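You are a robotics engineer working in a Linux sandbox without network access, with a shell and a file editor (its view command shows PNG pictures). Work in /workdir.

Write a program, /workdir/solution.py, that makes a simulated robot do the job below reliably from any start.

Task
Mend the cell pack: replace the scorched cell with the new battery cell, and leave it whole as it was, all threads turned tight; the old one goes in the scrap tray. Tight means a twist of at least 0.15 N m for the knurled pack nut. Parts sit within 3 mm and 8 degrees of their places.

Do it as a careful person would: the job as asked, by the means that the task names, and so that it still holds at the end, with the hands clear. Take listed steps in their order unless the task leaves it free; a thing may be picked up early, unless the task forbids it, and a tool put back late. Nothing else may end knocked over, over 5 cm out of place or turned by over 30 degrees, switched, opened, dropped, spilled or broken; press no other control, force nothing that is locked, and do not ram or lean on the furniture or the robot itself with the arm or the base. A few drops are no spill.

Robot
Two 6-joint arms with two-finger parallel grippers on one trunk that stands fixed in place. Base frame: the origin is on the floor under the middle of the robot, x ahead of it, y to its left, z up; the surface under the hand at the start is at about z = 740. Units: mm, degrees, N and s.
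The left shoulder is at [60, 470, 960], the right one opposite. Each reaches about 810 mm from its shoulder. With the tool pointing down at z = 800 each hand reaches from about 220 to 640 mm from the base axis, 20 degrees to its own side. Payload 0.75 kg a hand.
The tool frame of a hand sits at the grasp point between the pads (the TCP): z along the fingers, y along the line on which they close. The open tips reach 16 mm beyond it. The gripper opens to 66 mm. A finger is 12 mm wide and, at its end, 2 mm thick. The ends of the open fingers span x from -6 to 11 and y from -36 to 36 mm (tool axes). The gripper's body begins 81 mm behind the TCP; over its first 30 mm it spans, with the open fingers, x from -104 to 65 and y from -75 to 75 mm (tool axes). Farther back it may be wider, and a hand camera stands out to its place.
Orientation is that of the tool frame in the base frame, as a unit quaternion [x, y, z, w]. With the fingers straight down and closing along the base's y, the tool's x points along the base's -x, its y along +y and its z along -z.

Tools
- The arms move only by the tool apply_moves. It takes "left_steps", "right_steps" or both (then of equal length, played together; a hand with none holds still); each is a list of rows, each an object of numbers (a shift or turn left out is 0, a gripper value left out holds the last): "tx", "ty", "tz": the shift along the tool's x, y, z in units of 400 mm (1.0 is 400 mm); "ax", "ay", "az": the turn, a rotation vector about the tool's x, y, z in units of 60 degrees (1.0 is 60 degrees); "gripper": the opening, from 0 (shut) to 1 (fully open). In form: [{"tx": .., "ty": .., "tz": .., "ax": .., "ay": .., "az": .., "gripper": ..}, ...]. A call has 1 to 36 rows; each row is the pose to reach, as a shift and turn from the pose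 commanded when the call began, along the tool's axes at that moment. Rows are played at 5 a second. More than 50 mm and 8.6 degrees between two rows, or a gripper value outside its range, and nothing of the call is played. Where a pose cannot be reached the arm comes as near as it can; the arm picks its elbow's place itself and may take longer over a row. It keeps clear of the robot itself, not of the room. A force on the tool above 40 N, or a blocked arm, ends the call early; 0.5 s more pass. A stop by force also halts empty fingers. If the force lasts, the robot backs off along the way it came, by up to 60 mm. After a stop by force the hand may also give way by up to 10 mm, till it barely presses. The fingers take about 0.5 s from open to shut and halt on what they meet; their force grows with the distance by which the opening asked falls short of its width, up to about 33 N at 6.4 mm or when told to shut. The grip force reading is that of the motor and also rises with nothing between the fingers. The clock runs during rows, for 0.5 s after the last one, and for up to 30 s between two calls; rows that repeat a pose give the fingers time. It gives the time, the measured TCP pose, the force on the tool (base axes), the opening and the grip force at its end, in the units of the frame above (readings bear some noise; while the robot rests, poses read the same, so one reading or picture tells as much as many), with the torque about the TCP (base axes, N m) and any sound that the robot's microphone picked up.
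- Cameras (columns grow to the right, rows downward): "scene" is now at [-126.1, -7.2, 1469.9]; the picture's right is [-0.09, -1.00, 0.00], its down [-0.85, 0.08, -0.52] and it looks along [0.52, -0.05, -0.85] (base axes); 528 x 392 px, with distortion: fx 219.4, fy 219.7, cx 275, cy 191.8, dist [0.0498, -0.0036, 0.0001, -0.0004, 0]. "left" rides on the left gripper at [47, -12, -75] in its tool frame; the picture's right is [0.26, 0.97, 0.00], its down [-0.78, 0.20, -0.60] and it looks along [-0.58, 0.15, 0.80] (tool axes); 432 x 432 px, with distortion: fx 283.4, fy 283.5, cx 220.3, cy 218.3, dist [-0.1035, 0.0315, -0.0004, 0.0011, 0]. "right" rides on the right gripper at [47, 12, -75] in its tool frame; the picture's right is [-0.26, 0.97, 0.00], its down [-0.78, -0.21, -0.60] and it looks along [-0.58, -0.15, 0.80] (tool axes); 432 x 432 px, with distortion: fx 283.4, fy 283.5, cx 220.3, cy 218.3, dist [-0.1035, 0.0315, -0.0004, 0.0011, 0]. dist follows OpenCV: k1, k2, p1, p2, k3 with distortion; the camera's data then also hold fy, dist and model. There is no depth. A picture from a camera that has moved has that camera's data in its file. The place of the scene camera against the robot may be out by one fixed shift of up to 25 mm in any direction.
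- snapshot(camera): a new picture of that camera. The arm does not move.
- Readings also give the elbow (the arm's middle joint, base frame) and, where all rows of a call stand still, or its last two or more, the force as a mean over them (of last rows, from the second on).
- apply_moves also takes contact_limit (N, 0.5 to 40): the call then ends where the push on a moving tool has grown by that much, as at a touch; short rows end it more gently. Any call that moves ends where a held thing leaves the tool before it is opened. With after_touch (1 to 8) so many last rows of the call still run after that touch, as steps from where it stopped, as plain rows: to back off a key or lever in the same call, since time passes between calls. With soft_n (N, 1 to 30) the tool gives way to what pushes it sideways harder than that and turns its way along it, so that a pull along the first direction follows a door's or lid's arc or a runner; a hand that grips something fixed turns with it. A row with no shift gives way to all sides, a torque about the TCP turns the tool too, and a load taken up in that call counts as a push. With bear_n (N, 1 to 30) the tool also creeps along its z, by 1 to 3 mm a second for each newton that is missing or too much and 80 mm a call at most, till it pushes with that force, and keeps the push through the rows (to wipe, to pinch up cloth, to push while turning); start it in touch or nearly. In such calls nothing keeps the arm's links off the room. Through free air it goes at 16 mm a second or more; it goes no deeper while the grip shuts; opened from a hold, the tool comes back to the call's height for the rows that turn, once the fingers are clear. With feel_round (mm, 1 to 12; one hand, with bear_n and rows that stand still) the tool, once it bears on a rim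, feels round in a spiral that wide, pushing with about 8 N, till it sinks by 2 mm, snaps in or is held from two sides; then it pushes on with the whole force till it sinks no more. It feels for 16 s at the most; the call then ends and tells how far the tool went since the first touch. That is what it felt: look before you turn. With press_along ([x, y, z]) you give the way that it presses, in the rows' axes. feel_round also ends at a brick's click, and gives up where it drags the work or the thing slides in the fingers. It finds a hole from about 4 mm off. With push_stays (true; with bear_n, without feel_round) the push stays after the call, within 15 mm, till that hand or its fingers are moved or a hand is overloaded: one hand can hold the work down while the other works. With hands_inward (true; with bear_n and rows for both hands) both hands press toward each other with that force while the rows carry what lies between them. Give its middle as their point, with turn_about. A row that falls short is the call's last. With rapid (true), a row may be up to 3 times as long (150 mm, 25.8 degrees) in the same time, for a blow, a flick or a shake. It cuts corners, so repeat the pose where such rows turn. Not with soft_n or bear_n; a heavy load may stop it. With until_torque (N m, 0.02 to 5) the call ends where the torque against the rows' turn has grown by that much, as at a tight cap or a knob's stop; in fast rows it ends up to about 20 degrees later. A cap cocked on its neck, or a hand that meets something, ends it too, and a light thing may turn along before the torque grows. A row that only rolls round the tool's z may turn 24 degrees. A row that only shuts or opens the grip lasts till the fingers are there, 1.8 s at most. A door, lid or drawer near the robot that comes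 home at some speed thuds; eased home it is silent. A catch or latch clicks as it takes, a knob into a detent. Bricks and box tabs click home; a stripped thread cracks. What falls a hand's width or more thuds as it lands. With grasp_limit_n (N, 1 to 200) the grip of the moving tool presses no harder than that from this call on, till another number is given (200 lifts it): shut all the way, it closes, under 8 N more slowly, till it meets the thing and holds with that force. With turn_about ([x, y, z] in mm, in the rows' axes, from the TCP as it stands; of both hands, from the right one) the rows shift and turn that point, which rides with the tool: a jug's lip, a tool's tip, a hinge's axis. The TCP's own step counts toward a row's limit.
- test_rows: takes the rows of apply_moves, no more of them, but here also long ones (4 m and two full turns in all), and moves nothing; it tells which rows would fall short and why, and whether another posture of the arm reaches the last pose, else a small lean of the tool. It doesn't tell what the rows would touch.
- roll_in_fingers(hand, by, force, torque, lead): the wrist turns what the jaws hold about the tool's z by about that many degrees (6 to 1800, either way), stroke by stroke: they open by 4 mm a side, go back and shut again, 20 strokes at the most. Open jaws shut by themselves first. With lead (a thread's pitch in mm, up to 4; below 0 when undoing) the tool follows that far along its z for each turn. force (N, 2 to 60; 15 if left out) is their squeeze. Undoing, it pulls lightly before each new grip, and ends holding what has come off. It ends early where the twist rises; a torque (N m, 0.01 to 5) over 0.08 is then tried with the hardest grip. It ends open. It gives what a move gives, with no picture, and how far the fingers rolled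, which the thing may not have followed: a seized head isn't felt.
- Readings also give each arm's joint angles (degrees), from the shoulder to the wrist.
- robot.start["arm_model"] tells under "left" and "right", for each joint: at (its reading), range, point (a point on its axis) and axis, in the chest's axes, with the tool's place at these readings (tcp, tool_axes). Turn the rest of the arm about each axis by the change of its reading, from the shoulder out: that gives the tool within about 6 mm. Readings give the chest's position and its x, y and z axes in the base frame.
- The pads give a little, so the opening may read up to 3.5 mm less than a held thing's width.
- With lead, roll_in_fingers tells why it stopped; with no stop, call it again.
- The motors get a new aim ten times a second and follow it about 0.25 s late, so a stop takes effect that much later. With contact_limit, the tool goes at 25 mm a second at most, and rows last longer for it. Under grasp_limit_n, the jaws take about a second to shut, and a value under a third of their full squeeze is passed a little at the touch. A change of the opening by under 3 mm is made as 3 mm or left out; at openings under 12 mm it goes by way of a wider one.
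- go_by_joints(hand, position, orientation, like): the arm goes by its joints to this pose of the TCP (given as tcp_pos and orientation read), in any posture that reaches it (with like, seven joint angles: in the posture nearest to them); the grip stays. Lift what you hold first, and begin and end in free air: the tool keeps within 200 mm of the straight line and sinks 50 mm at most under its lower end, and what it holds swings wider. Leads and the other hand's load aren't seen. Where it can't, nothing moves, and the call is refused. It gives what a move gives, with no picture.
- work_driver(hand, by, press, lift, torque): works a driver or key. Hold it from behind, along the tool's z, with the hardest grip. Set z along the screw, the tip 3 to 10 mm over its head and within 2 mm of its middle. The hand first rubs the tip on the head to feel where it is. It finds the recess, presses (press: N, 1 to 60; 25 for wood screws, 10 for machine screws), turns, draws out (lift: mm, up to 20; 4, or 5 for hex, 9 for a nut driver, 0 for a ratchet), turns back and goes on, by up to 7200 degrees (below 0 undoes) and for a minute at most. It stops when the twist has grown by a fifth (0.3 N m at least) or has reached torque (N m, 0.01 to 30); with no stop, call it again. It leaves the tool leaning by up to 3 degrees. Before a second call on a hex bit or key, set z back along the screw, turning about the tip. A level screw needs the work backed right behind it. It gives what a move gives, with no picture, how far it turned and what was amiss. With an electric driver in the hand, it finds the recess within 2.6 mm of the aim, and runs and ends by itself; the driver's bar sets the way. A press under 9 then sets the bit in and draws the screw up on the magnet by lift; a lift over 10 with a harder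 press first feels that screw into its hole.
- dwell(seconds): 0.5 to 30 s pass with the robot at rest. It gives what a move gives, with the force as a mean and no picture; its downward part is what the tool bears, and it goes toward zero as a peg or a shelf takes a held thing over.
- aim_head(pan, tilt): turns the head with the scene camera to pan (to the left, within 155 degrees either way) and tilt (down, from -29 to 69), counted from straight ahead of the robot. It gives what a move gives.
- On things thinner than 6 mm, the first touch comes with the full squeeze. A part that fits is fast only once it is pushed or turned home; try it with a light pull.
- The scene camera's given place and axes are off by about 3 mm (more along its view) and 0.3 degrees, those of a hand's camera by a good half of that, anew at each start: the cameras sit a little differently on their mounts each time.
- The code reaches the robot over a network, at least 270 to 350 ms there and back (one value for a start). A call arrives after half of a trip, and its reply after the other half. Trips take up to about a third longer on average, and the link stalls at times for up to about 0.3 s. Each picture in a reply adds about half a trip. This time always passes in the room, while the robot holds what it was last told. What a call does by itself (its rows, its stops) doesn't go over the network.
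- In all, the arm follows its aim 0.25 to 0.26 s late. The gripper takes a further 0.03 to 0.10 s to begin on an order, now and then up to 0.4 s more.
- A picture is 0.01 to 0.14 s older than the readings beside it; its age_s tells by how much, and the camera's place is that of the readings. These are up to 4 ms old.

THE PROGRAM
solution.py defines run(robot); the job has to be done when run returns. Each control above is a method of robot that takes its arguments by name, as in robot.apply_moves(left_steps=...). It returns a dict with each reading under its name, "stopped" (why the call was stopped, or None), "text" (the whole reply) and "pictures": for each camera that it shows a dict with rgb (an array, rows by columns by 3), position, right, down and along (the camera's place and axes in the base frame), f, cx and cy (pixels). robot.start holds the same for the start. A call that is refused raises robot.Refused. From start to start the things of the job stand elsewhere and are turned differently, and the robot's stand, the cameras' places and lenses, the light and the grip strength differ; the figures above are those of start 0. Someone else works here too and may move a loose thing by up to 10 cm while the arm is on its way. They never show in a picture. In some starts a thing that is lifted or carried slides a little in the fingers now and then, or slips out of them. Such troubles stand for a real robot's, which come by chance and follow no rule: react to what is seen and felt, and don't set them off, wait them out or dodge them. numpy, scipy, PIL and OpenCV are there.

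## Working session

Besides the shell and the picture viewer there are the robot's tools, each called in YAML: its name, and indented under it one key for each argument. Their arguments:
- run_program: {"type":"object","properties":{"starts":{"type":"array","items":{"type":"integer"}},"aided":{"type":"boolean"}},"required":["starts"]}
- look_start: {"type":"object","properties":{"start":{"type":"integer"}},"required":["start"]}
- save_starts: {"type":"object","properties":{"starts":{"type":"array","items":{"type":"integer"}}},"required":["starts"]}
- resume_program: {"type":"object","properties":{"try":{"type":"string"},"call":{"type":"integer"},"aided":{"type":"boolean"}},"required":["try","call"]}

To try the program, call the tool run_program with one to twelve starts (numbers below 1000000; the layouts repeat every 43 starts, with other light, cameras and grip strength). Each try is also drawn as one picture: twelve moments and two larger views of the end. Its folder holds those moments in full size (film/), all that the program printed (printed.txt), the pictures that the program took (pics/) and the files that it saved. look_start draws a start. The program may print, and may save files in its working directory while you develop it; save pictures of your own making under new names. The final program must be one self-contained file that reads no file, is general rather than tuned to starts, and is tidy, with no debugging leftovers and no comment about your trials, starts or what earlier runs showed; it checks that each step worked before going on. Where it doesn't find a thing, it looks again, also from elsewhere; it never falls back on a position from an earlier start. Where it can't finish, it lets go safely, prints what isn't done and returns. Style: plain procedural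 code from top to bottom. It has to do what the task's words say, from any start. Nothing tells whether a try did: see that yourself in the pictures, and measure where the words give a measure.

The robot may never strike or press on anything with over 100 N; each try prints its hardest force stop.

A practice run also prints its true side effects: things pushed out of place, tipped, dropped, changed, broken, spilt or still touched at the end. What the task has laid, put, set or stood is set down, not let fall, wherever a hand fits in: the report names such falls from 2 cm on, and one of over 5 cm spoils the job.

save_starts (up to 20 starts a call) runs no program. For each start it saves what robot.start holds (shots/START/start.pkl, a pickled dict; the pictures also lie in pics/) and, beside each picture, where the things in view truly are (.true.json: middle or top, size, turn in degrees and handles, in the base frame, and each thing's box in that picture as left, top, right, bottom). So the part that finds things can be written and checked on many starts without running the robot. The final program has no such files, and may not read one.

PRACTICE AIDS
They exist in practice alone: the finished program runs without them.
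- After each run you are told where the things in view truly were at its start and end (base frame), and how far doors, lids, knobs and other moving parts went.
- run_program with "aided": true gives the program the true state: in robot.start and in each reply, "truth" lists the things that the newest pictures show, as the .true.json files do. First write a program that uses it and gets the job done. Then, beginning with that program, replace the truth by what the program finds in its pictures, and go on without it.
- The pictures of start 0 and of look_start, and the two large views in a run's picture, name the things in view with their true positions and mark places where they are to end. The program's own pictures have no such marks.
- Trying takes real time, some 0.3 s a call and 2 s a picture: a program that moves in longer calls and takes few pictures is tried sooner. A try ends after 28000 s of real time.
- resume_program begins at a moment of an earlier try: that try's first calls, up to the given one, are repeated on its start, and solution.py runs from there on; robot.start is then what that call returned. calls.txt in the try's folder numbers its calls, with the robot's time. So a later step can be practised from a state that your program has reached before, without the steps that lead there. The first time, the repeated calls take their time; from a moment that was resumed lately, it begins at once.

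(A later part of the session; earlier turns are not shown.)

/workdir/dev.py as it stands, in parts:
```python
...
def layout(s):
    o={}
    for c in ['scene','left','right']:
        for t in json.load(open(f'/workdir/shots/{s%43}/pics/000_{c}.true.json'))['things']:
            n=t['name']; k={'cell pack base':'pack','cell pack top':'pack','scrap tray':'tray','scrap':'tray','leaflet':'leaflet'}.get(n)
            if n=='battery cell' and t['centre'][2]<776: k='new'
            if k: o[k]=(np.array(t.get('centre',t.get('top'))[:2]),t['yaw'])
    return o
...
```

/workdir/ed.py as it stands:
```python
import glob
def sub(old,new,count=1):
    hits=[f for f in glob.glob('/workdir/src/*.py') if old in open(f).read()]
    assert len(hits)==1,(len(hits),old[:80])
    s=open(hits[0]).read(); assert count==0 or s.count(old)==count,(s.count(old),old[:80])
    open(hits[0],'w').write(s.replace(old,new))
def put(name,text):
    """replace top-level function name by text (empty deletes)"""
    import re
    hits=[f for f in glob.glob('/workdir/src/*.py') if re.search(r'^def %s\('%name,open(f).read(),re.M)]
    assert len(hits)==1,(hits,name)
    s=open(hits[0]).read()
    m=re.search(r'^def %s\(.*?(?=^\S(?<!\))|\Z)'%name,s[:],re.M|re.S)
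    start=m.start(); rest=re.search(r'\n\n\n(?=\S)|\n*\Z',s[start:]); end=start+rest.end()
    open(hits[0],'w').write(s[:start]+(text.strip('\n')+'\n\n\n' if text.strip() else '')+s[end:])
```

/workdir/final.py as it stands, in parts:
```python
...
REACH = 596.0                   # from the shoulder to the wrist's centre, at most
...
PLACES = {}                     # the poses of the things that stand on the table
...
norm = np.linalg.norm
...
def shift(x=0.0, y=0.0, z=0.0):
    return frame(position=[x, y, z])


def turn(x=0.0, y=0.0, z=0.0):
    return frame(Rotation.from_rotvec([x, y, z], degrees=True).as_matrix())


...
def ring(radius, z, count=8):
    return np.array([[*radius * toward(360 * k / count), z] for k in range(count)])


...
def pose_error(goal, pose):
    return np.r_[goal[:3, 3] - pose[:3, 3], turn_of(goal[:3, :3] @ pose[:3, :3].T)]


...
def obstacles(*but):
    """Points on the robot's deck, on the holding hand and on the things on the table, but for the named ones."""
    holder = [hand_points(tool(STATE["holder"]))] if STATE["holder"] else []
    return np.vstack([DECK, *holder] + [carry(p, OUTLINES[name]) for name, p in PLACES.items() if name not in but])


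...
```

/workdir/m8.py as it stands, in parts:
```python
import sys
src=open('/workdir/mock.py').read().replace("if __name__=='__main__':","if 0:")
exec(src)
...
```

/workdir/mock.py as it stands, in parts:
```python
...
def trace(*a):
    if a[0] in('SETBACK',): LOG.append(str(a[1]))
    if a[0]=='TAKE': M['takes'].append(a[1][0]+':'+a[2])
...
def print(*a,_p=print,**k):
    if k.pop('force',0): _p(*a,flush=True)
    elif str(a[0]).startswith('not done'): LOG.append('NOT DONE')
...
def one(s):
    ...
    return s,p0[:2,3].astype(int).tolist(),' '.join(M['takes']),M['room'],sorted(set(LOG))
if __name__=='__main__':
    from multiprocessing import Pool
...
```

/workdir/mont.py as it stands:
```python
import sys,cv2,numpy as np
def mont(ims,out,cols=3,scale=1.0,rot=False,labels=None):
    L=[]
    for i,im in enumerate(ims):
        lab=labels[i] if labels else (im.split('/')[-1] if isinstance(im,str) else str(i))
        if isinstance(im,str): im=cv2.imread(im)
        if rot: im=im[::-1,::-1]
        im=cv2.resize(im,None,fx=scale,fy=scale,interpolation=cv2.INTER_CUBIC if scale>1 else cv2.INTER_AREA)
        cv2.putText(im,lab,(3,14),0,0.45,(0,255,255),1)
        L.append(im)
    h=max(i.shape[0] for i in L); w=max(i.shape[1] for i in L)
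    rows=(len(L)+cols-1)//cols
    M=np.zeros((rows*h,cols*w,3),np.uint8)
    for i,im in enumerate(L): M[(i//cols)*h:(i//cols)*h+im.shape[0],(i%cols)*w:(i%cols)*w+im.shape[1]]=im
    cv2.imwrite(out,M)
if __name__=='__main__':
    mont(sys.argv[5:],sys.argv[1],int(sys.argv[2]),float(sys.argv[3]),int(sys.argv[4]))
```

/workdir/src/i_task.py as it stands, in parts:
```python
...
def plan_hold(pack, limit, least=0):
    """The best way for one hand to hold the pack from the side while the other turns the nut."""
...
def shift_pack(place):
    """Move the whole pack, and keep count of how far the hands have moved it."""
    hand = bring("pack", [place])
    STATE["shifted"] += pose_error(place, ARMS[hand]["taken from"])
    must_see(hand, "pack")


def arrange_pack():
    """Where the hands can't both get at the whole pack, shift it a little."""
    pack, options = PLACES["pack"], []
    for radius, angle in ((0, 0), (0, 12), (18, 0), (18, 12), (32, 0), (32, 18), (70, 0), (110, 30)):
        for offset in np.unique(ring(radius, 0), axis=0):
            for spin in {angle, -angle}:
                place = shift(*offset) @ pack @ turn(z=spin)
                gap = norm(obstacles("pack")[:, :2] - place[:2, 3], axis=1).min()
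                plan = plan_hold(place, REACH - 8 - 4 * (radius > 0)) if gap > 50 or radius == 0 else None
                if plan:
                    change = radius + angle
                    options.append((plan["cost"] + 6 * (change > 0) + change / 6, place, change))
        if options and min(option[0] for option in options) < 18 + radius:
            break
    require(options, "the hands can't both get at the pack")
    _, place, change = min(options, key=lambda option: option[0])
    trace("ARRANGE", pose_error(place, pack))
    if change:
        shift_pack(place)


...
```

```bash
cd /workdir && cat > m9.py <<'E'
import sys
exec(open('/workdir/mock.py').read().replace("if __name__=='__main__':","if 0:"))
del STEPS[2:]; STEPS[1]=(prepare_hold,'x')
def persist(step,tries=1,_p=persist): return _p(step,1)
def two(s):
    t=time.time(); r=one(s); return r,STATE['shifted'].round(),{n:p[:2,3].astype(int).tolist() for n,p in TRUE.items()},round(time.time()-t,1)
from multiprocessing import Pool
n=0
for r,sh,T,t in Pool(2).imap(two,eval(sys.argv[1])):
    n+=1
    if r[4] or norm(sh[:2])>42 or abs(sh[5])>24: print(r[0],r[1],r[2],r[4],sh[[0,1,5]],T,t,force=1)
print(n,force=1)
E
python3 m9.py "[1005]+list(range(45,1000,40))" | cut -c1-220; python3 - <<'E'
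exec(open('/workdir/dev.py').read())
print(sorted((int(layout(s)['pack'][0][1]),int(layout(s)['pack'][0][0])) for s in range(40)))
E
```

```text
1005 [299, 280]  ['NOT DONE', "the hands can't both get at the pack"] [0. 0. 0.] {'leaflet': [365, 434], 'tray': [306, 125], 'pack': [299, 280], 'new': [346, 341]} 0.4
25
[(-118, 436), (-108, 460), (-82, 324), (-54, 360), (-46, 409), (-43, 424), (-24, 291), (-21, 436), (-13, 354), (-8, 332), (-8, 438), (-3, 264), (14, 382), (23, 359), (24, 328), (40, 357), (43, 397), (47, 305), (55, 263), (55, 334), (56, 485), (57, 327), (63, 403), (67, 417), (67, 438), (70, 242), (72, 319), (77, 430), (82, 433), (82, 445), (88, 363), (94, 383), (95, 287), (99, 337), (106, 381), (112, 410), (119, 263), (131, 262), (217, 311), (252, 309)]
```

```bash
cd /workdir && python3 - <<'E'
from ed import *
put('arrange_pack','''
def arrange_pack():
    """Where the hands can't both get at the whole pack, shift it a little."""
    pack, best, lowest_cost = PLACES["pack"], PLACES["pack"], np.inf
    for radius, angle in ((0, 0), (0, 12), (18, 0), (18, 12), (32, 0), (32, 18), (50, 20), (70, 0), (70, 40), (110, 30)):
        for offset, spin in product(np.unique(ring(radius, 0, 8 if radius < 40 else 16), axis=0), {angle, -angle}):
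            place = shift(*offset) @ pack @ turn(z=spin)
            gap = norm(obstacles("pack")[:, :2] - place[:2, 3], axis=1).min()
            plan = plan_hold(place, REACH - 8 - 4 * (radius > 0)) if gap > 50 or radius == 0 else None
            cost = plan["cost"] + 6 * (radius + angle > 0) + (radius + angle) / 6 if plan else np.inf
            if cost < lowest_cost:
                best, lowest_cost = place, cost
        if lowest_cost < 18 + radius:
            break
    trace("ARRANGE", pose_error(best, pack))
    if norm(pose_error(best, pack)) > 1:
        shift_pack(best)
''')
sub('''    for radius, angle in ((0, 0), (0, 12), (18, 0), (18, 12), (32, 0), (32, 18), (50, 20), (70, 0), (70, 40), (110, 30)):
''','''    shifts = [(0, 0), (0, 12), (18, 0), (18, 12), (32, 0), (32, 18), (50, 20), (70, 0), (70, 40), (110, 30)]
    for radius, angle in shifts:
''')
E
python3 m9.py "[1005]+list(range(0,40))+list(range(2000,2400))" | cut -c1-220; python3 mock.py "[1005]" | cut -c1-250; python3 build.py
```

```text
1005 [299, 280] l:pack [] [ 35. -35.  20.] {'leaflet': [365, 434], 'tray': [306, 125], 'pack': [335, 244], 'new': [346, 341]} 0.4
2004 [423, 21] r:new <new@1 [360  37]> ['NOT DONE', 'the new cell is not where it was'] [0. 0. 0.] {'leaflet': [513, -25], 'tray': [415, -314], 'pack': [423, 21], 'new': [360, 37]} 0.4
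2022 [433, 76] l:pack <new@1 [293 -38]> ['NOT DONE', 'the new cell is not where it was'] [ 0. 18.  0.] {'leaflet': [534, -63], 'tray': [391, -83], 'pack': [433, 94], 'new': [293, -38]} 0.5
2125 [346, 275] l:pack [] [  0. -50.  20.] {'leaflet': [365, 434], 'tray': [315, 80], 'pack': [346, 225], 'new': [317, 350]} 0.4
2164 [427, 21] <pack@1 [416 -18]> l:pack [] [11. 58.  0.] {'leaflet': [513, -25], 'tray': [417, -289], 'pack': [427, 39], 'new': [335, -99]} 0.4
2172 [343, 228] l:pack <pack@1 [383 288]> ['NOT DONE', "the hands can't both get at the pack"] [-13. -13. -12.] {'leaflet': [498, 108], 'tray': [294, -16], 'pack': [383, 288], 'new': [221, 68]} 0.3
2231 [243, 36] <new@1 [326 194]> ['NOT DONE', 'the new cell is not where it was'] [0. 0. 0.] {'leaflet': [503, 298], 'tray': [485, 21], 'pack': [243, 36], 'new': [326, 194]} 0.4
2365 [288, 275] <pack@1 [238 336]> l:pack [] [ 73. -84. -18.] {'leaflet': [365, 434], 'tray': [327, 96], 'pack': [310, 252], 'new': [356, 371]} 0.4
2368 [361, 81] <pack@1 [287  28]> l:pack [] [75. 53. 12.] {'leaflet': [533, -42], 'tray': [389, -112], 'pack': [361, 81], 'new': [235, 70]} 0.3
2379 [372, 42] <pack@1 [324  88]> l:pack l:new [] [ 30. -47.   0.] {'leaflet': [615, -132], 'tray': [423, -106], 'pack': [354, 42], 'new': [460, 80]} 0.5
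2382 [442, 82] <pack@1 [420 149]> l:pack [] [ 35. -55.   0.] {'leaflet': [534, -63], 'tray': [389, -90], 'pack': [455, 94], 'new': [328, 73]} 0.5
441
1005 [299, 280] l:pack l:top l:old l:new l:top l:nut l:old l:pack (3, 'hand', 6, 'left', ['put_on_nut', 'screw_down', 'roll']) []
failed 0 of 1 takes 8.0
lines 2026 False
unused {'run'}
unused in any_grasp {'_held', '_hand'}
```

run_program:
  starts: [61,39,37,43,44,46,47,49,50,52,53,55]

```text
start 61: the program ran to its end; ended at 1050 s after 714 calls; force stops 0; side effects: none; picture: runs/047_start61/film.png
truly, at the start (base frame, mm): cell pack base middle [287.0, 95.0, 787.0], turned -82.0 degrees; battery cell middle [433.0, -164.0, 772.0], turned 163.0 degrees; cell pack top middle [287.0, 95.0, 817.0], turned -82.0 degrees; knurled pack nut middle [287.0, 95.0, 834.0], turned -82.0 degrees; scorched cell middle [272.0, 93.0, 780.0], turned -82.0 degrees; scrap top [309.0, -86.0, 744.0], turned 48.0 degrees; scrap tray middle [309.0, -86.0, 757.0], turned 48.0 degrees; leaflet middle [608.0, 35.0, 873.0], turned -85.0 degrees
truly, at the end (base frame, mm): cell pack base middle [279.0, 108.0, 787.0], turned -97.0 degrees; battery cell middle [264.0, 110.0, 780.0], turned -38.0 degrees; cell pack top middle [279.0, 108.0, 817.0], turned -95.0 degrees; knurled pack nut middle [279.0, 108.0, 834.0], turned 65.0 degrees; scorched cell middle [291.0, -67.0, 776.0], turned -120.0 degrees; scrap top [309.0, -86.0, 744.0], turned 48.0 degrees; scrap tray middle [309.0, -86.0, 757.0], turned 48.0 degrees
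the nut bears a twist of 0.32 N m
the pack is mended

start 39: the program ran to its end; ended at 1001 s after 669 calls; force stops 0; side effects: none; picture: runs/047_start39/film.png
truly, at the start (base frame, mm): cell pack base middle [319.0, 72.0, 787.0], turned -84.0 degrees; battery cell middle [328.0, 59.0, 780.0], turned -84.0 degrees; battery cell middle [325.0, 86.0, 780.0], turned -84.0 degrees; battery cell middle [478.0, 57.0, 772.0], turned 72.0 degrees; cell pack top middle [319.0, 72.0, 817.0], turned -84.0 degrees; knurled pack nut middle [319.0, 72.0, 834.0], turned -84.0 degrees; scorched cell middle [303.0, 70.0, 780.0], turned -84.0 degrees; scrap top [404.0, -114.0, 744.0], turned -32.0 degrees; scrap tray middle [404.0, -114.0, 757.0], turned -32.0 degrees; leaflet middle [618.0, -128.0, 873.0], turned -88.0 degrees
truly, at the end (base frame, mm): cell pack base middle [326.0, 75.0, 787.0], turned -96.0 degrees; battery cell middle [311.0, 76.0, 780.0], turned 160.0 degrees; cell pack top middle [326.0, 75.0, 817.0], turned -95.0 degrees; knurled pack nut middle [326.0, 75.0, 834.0], turned -60.0 degrees; scorched cell middle [385.0, -71.0, 776.0], turned -116.0 degrees; scrap top [404.0, -114.0, 744.0], turned -32.0 degrees; scrap tray middle [404.0, -114.0, 757.0], turned -32.0 degrees
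the nut bears a twist of 0.40 N m
the pack is mended

start 37: the program ran to its end; ended at 934 s after 620 calls; force stops 0; side effects: none; picture: runs/047_start37/film.png
truly, at the start (base frame, mm): cell pack base middle [433.0, 82.0, 787.0], turned -78.0 degrees; battery cell middle [444.0, 70.0, 780.0], turned -78.0 degrees; battery cell middle [438.0, 96.0, 780.0], turned -78.0 degrees; battery cell middle [549.0, 151.0, 772.0], turned -145.0 degrees; cell pack top middle [433.0, 82.0, 817.0], turned -78.0 degrees; knurled pack nut middle [433.0, 82.0, 834.0], turned -78.0 degrees; scorched cell middle [418.0, 78.0, 780.0], turned -78.0 degrees; scrap top [455.0, -260.0, 744.0], turned -69.0 degrees; scrap tray middle [455.0, -260.0, 757.0], turned -69.0 degrees; leaflet middle [717.0, 90.0, 873.0], turned -101.0 degrees
truly, at the end (base frame, mm): cell pack base middle [429.0, 92.0, 787.0], turned -75.0 degrees; battery cell middle [440.0, 81.0, 780.0], turned -75.0 degrees; battery cell middle [432.0, 107.0, 780.0], turned -77.0 degrees; battery cell middle [414.0, 87.0, 780.0], turned -130.0 degrees; cell pack top middle [429.0, 92.0, 817.0], turned -73.0 degrees; knurled pack nut middle [429.0, 92.0, 834.0], turned 76.0 degrees; scorched cell middle [445.0, -260.0, 776.0], turned -105.0 degrees; scrap top [455.0, -260.0, 744.0], turned -69.0 degrees; scrap tray middle [455.0, -260.0, 757.0], turned -69.0 degrees
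the nut bears a twist of 0.30 N m
the pack is mended

start 43: the program ran to its end; ended at 992 s after 691 calls; force stops 0; side effects: none; picture: runs/047_start43/film.png
truly, at the start (base frame, mm): cell pack base middle [262.0, 131.0, 787.0], turned -125.0 degrees; battery cell middle [261.0, 116.0, 780.0], turned -125.0 degrees; battery cell middle [450.0, 29.0, 772.0], turned 130.0 degrees; cell pack top middle [262.0, 131.0, 817.0], turned -125.0 degrees; knurled pack nut middle [262.0, 131.0, 834.0], turned -125.0 degrees; scorched cell middle [249.0, 140.0, 780.0], turned -125.0 degrees; scrap top [360.0, -128.0, 744.0], turned 106.0 degrees; scrap tray middle [360.0, -128.0, 757.0], turned 106.0 degrees; leaflet middle [640.0, -23.0, 873.0], turned -101.0 degrees
truly, at the end (base frame, mm): cell pack base middle [263.0, 140.0, 787.0], turned -126.0 degrees; battery cell middle [262.0, 125.0, 780.0], turned -127.0 degrees; battery cell middle [250.0, 149.0, 780.0], turned 143.0 degrees; cell pack top middle [263.0, 140.0, 817.0], turned -125.0 degrees; knurled pack nut middle [263.0, 140.0, 834.0], turned -16.0 degrees; scorched cell middle [339.0, -83.0, 776.0], turned -162.0 degrees; scrap top [360.0, -128.0, 744.0], turned 106.0 degrees; scrap tray middle [360.0, -128.0, 757.0], turned 106.0 degrees
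it found no way there; nothing moved
the nut bears a twist of 0.31 N m
the pack is mended

start 44: the program ran to its end; ended at 986 s after 655 calls; force stops 0; side effects: none; picture: runs/047_start44/film.png
truly, at the start (base frame, mm): cell pack base middle [332.0, -8.0, 787.0], turned -92.0 degrees; battery cell middle [339.0, -22.0, 780.0], turned -92.0 degrees; battery cell middle [340.0, 5.0, 780.0], turned -92.0 degrees; battery cell middle [338.0, 161.0, 772.0], turned -91.0 degrees; cell pack top middle [332.0, -8.0, 817.0], turned -92.0 degrees; knurled pack nut middle [332.0, -8.0, 834.0], turned -92.0 degrees; scorched cell middle [316.0, -8.0, 780.0], turned -92.0 degrees; scrap top [382.0, -201.0, 744.0], turned -50.0 degrees; scrap tray middle [382.0, -201.0, 757.0], turned -50.0 degrees; leaflet middle [626.0, -51.0, 873.0], turned -97.0 degrees
truly, at the end (base frame, mm): cell pack base middle [333.0, -9.0, 787.0], turned -92.0 degrees; battery cell middle [341.0, 4.0, 780.0], turned -93.0 degrees; battery cell middle [317.0, -9.0, 780.0], turned 160.0 degrees; cell pack top middle [333.0, -9.0, 817.0], turned -91.0 degrees; knurled pack nut middle [333.0, -9.0, 834.0], turned -45.0 degrees; scorched cell middle [381.0, -194.0, 776.0], turned -81.0 degrees; scrap top [382.0, -201.0, 744.0], turned -50.0 degrees; scrap tray middle [382.0, -201.0, 757.0], turned -50.0 degrees
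the nut bears a twist of 0.35 N m
the pack is mended

start 46: the program ran to its end; ended at 1038 s after 696 calls; force stops 0; side effects: none; picture: runs/047_start46/film.png
truly, at the start (base frame, mm): cell pack base middle [327.0, 57.0, 787.0], turned -82.0 degrees; battery cell middle [333.0, 71.0, 780.0], turned -82.0 degrees; battery cell middle [218.0, 142.0, 772.0], turned -4.0 degrees; cell pack top middle [327.0, 57.0, 817.0], turned -82.0 degrees; knurled pack nut middle [327.0, 57.0, 834.0], turned -82.0 degrees; scorched cell middle [312.0, 55.0, 780.0], turned -82.0 degrees; scrap top [416.0, -92.0, 744.0], turned -69.0 degrees; scrap tray middle [416.0, -92.0, 757.0], turned -69.0 degrees; leaflet middle [661.0, -60.0, 873.0], turned -75.0 degrees
truly, at the end (base frame, mm): cell pack base middle [316.0, 60.0, 787.0], turned -92.0 degrees; battery cell middle [323.0, 47.0, 780.0], turned -96.0 degrees; battery cell middle [300.0, 60.0, 780.0], turned -7.0 degrees; cell pack top middle [316.0, 60.0, 817.0], turned -91.0 degrees; knurled pack nut middle [316.0, 60.0, 834.0], turned 58.0 degrees; scorched cell middle [415.0, -74.0, 776.0], turned -104.0 degrees; scrap top [416.0, -92.0, 744.0], turned -69.0 degrees; scrap tray middle [416.0, -92.0, 757.0], turned -69.0 degrees
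the nut bears a twist of 0.31 N m
the pack is mended

start 47: the program ran to its end; ended at 1002 s after 708 calls; force stops 0; side effects: none; picture: runs/047_start47/film.png
truly, at the start (base frame, mm): cell pack base middle [436.0, -21.0, 787.0], turned -35.0 degrees; battery cell middle [429.0, -7.0, 780.0], turned -35.0 degrees; battery cell middle [305.0, -110.0, 772.0], turned 118.0 degrees; cell pack top middle [436.0, -21.0, 817.0], turned -35.0 degrees; knurled pack nut middle [436.0, -21.0, 834.0], turned -35.0 degrees; scorched cell middle [427.0, -34.0, 780.0], turned -35.0 degrees; scrap top [408.0, -303.0, 744.0], turned -121.0 degrees; scrap tray middle [408.0, -303.0, 757.0], turned -121.0 degrees; leaflet middle [613.0, -27.0, 873.0], turned -91.0 degrees
truly, at the end (base frame, mm): cell pack base middle [446.0, -46.0, 787.0], turned -36.0 degrees; battery cell middle [462.0, -47.0, 780.0], turned -39.0 degrees; battery cell middle [440.0, -32.0, 780.0], turned -36.0 degrees; battery cell middle [437.0, -58.0, 780.0], turned 111.0 degrees; cell pack top middle [446.0, -46.0, 817.0], turned -35.0 degrees; knurled pack nut middle [446.0, -46.0, 834.0], turned 146.0 degrees; scorched cell middle [411.0, -296.0, 776.0], turned -31.0 degrees; scrap top [408.0, -303.0, 744.0], turned -121.0 degrees; scrap tray middle [408.0, -303.0, 757.0], turned -121.0 degrees
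the fingers missed the pack's top
the nut bears a twist of 0.30 N m
the pack is mended

start 49: the program ran to its end; ended at 885 s after 587 calls; force stops 0; side effects: none; picture: runs/047_start49/film.png
truly, at the start (base frame, mm): cell pack base middle [328.0, 24.0, 787.0], turned -79.0 degrees; battery cell middle [338.0, 12.0, 780.0], turned -79.0 degrees; battery cell middle [439.0, -45.0, 772.0], turned -79.0 degrees; cell pack top middle [328.0, 24.0, 817.0], turned -79.0 degrees; knurled pack nut middle [328.0, 24.0, 834.0], turned -79.0 degrees; scorched cell middle [313.0, 21.0, 780.0], turned -79.0 degrees; scrap top [296.0, -158.0, 744.0], turned -47.0 degrees; scrap tray middle [296.0, -158.0, 757.0], turned -47.0 degrees; leaflet middle [577.0, -45.0, 873.0], turned -94.0 degrees
truly, at the end (base frame, mm): cell pack base middle [330.0, 18.0, 787.0], turned -78.0 degrees; battery cell middle [341.0, 6.0, 780.0], turned -79.0 degrees; battery cell middle [335.0, 33.0, 780.0], turned -80.0 degrees; battery cell middle [315.0, 14.0, 780.0], turned -155.0 degrees; cell pack top middle [330.0, 18.0, 817.0], turned -76.0 degrees; knurled pack nut middle [330.0, 18.0, 834.0], turned -26.0 degrees; scorched cell middle [298.0, -154.0, 776.0], turned -76.0 degrees; scrap top [296.0, -158.0, 744.0], turned -47.0 degrees; scrap tray middle [296.0, -158.0, 757.0], turned -47.0 degrees
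the nut bears a twist of 0.33 N m
the pack is mended

start 50: the program ran to its end; ended at 986 s after 655 calls; force stops 0; side effects: none; picture: runs/047_start50/film.png
truly, at the start (base frame, mm): cell pack base middle [357.0, 40.0, 787.0], turned -95.0 degrees; battery cell middle [366.0, 53.0, 780.0], turned -95.0 degrees; battery cell middle [447.0, 211.0, 772.0], turned -14.0 degrees; cell pack top middle [357.0, 40.0, 817.0], turned -95.0 degrees; knurled pack nut middle [357.0, 40.0, 834.0], turned -95.0 degrees; scorched cell middle [342.0, 41.0, 780.0], turned -95.0 degrees; scrap top [372.0, -216.0, 744.0], turned -90.0 degrees; scrap tray middle [372.0, -216.0, 757.0], turned -90.0 degrees; leaflet middle [617.0, -57.0, 873.0], turned -98.0 degrees
truly, at the end (base frame, mm): cell pack base middle [359.0, 45.0, 787.0], turned -88.0 degrees; battery cell middle [367.0, 32.0, 780.0], turned -88.0 degrees; battery cell middle [366.0, 59.0, 780.0], turned -91.0 degrees; battery cell middle [344.0, 45.0, 780.0], turned 14.0 degrees; cell pack top middle [359.0, 45.0, 817.0], turned -87.0 degrees; knurled pack nut middle [359.0, 45.0, 834.0], turned 85.0 degrees; scorched cell middle [372.0, -211.0, 776.0], turned -122.0 degrees; scrap top [372.0, -216.0, 744.0], turned -90.0 degrees; scrap tray middle [372.0, -216.0, 757.0], turned -90.0 degrees
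the nut bears a twist of 0.31 N m
the pack is mended

start 52: the program ran to its end; ended at 992 s after 659 calls; force stops 0; side effects: none; picture: runs/047_start52/film.png
truly, at the start (base frame, mm): cell pack base middle [263.0, 119.0, 787.0], turned -79.0 degrees; battery cell middle [414.0, 282.0, 772.0], turned -125.0 degrees; cell pack top middle [263.0, 119.0, 817.0], turned -79.0 degrees; knurled pack nut middle [263.0, 119.0, 834.0], turned -79.0 degrees; scorched cell middle [248.0, 116.0, 780.0], turned -79.0 degrees; scrap top [360.0, -12.0, 744.0], turned -80.0 degrees; scrap tray middle [360.0, -12.0, 757.0], turned -80.0 degrees; leaflet middle [638.0, 89.0, 873.0], turned -98.0 degrees
truly, at the end (base frame, mm): cell pack base middle [261.0, 126.0, 787.0], turned -76.0 degrees; battery cell middle [272.0, 115.0, 780.0], turned -79.0 degrees; battery cell middle [246.0, 122.0, 780.0], turned -126.0 degrees; cell pack top middle [261.0, 126.0, 817.0], turned -75.0 degrees; knurled pack nut middle [261.0, 126.0, 834.0], turned -164.0 degrees; scorched cell middle [387.0, -29.0, 776.0], turned -72.0 degrees; scrap top [360.0, -12.0, 744.0], turned -80.0 degrees; scrap tray middle [360.0, -12.0, 757.0], turned -80.0 degrees
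the nut bears a twist of 0.31 N m
the pack is mended

start 53: the program ran to its end; ended at 929 s after 596 calls; force stops 0; side effects: none; picture: runs/047_start53/film.png
truly, at the start (base frame, mm): cell pack base middle [461.0, -108.0, 787.0], turned -121.0 degrees; battery cell middle [460.0, -123.0, 780.0], turned -121.0 degrees; battery cell middle [376.0, -144.0, 772.0], turned 104.0 degrees; cell pack top middle [460.0, -108.0, 817.0], turned -121.0 degrees; knurled pack nut middle [461.0, -108.0, 834.0], turned -121.0 degrees; scorched cell middle [447.0, -100.0, 780.0], turned -121.0 degrees; scrap top [347.0, -280.0, 744.0], turned -87.0 degrees; scrap tray middle [347.0, -280.0, 757.0], turned -87.0 degrees; leaflet middle [671.0, -80.0, 873.0], turned -96.0 degrees
truly, at the end (base frame, mm): cell pack base middle [463.0, -114.0, 787.0], turned -120.0 degrees; battery cell middle [463.0, -130.0, 780.0], turned -122.0 degrees; battery cell middle [476.0, -107.0, 780.0], turned -122.0 degrees; battery cell middle [449.0, -107.0, 780.0], turned 54.0 degrees; cell pack top middle [463.0, -115.0, 817.0], turned -119.0 degrees; knurled pack nut middle [463.0, -114.0, 834.0], turned 19.0 degrees; scorched cell middle [342.0, -273.0, 776.0], turned -97.0 degrees; scrap top [347.0, -280.0, 744.0], turned -87.0 degrees; scrap tray middle [347.0, -280.0, 757.0], turned -87.0 degrees
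the nut bears a twist of 0.29 N m
the pack is mended

start 55: the program ran to its end; ended at 1030 s after 698 calls; force stops 0; side effects: none; picture: runs/047_start55/film.png
truly, at the start (base frame, mm): cell pack base middle [312.0, 217.0, 787.0], turned -67.0 degrees; battery cell middle [324.0, 207.0, 780.0], turned -67.0 degrees; battery cell middle [204.0, 78.0, 772.0], turned -43.0 degrees; cell pack top middle [312.0, 217.0, 817.0], turned -67.0 degrees; knurled pack nut middle [312.0, 217.0, 834.0], turned -67.0 degrees; scorched cell middle [297.0, 210.0, 780.0], turned -67.0 degrees; scrap top [286.0, -30.0, 744.0], turned -170.0 degrees; scrap tray middle [286.0, -30.0, 757.0], turned -170.0 degrees; leaflet middle [598.0, 115.0, 873.0], turned -86.0 degrees
truly, at the end (base frame, mm): cell pack base middle [328.0, 212.0, 787.0], turned -66.0 degrees; battery cell middle [314.0, 205.0, 780.0], turned -19.0 degrees; cell pack top middle [329.0, 212.0, 817.0], turned -66.0 degrees; knurled pack nut middle [329.0, 212.0, 834.0], turned 15.0 degrees; scorched cell middle [287.0, -26.0, 776.0], turned -99.0 degrees; scrap top [286.0, -30.0, 744.0], turned -170.0 degrees; scrap tray middle [286.0, -30.0, 757.0], turned -170.0 degrees
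the hands can't both get at the pack
the nut bears a twist of 0.28 N m
the pack is mended
```

```bash
cd /workdir && ls && cat solution.py | head -5 && wc -l src/* && cat g.sh w.sh && ls runs | tail -15
```

```text
__pycache__
an1.py
an2.py
an3.py
an4.py
an5.py
an6.py
an7.py
build.py
crop.py
dev.py
e1.py
ed.py
final.py
g.sh
inject.py
lead.py
lib0.py
m8.py
m9.py
mock.py
mont.py
oldpics.py
ov.py
pics
plot.py
pv.py
runs
shots
solution.py
src
src_old
src_v2
src_v3
src_v4
start0
tr.py
v.py
vis0.py
w.sh
x.py
x10.py
x11.py
x12.py
x13.py
x2.py
x3.py
x4.py
x5.py
x6.py
x7.py
x8.py
x9.py
y.py
import sys; sys.path.insert(0,'/workdir'); exec(open('/workdir/dev.py').read())
  212 src/a_geom.py
   62 src/b_vis.py
  225 src/c_model.py
   90 src/d_find.py
  195 src/e_move.py
  123 src/f_room.py
  333 src/g_look.py
  233 src/h_handle.py
  586 src/i_task.py
 2059 total
#!/bin/bash
d=/workdir/runs/$1
echo "== $1"
grep -E "${2:-SETBACK|PLAN|ARRANGE|SIDE|TAKE|DOWN|INSERT|START|TIGHTEN|#}" $d/o.txt | grep -v "torque grew" | sed 's/  */ /g' | cut -c1-${3:-110}
#!/bin/bash
awk -v a=$2 -v b=$3 '$1>=a && $1<=b' /workdir/runs/$1/o.txt | grep -v -E "${4:-CHECKPOINT}" | sed -E 's/(steer.*\]) \[[^],]*\]$/\1/; s/  */ /g' | cut -c1-${5:-150}
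046_start61
046_start67
046_start72
047_start37
047_start39
047_start43
047_start44
047_start46
047_start47
047_start49
047_start50
047_start52
047_start53
047_start55
047_start61
```

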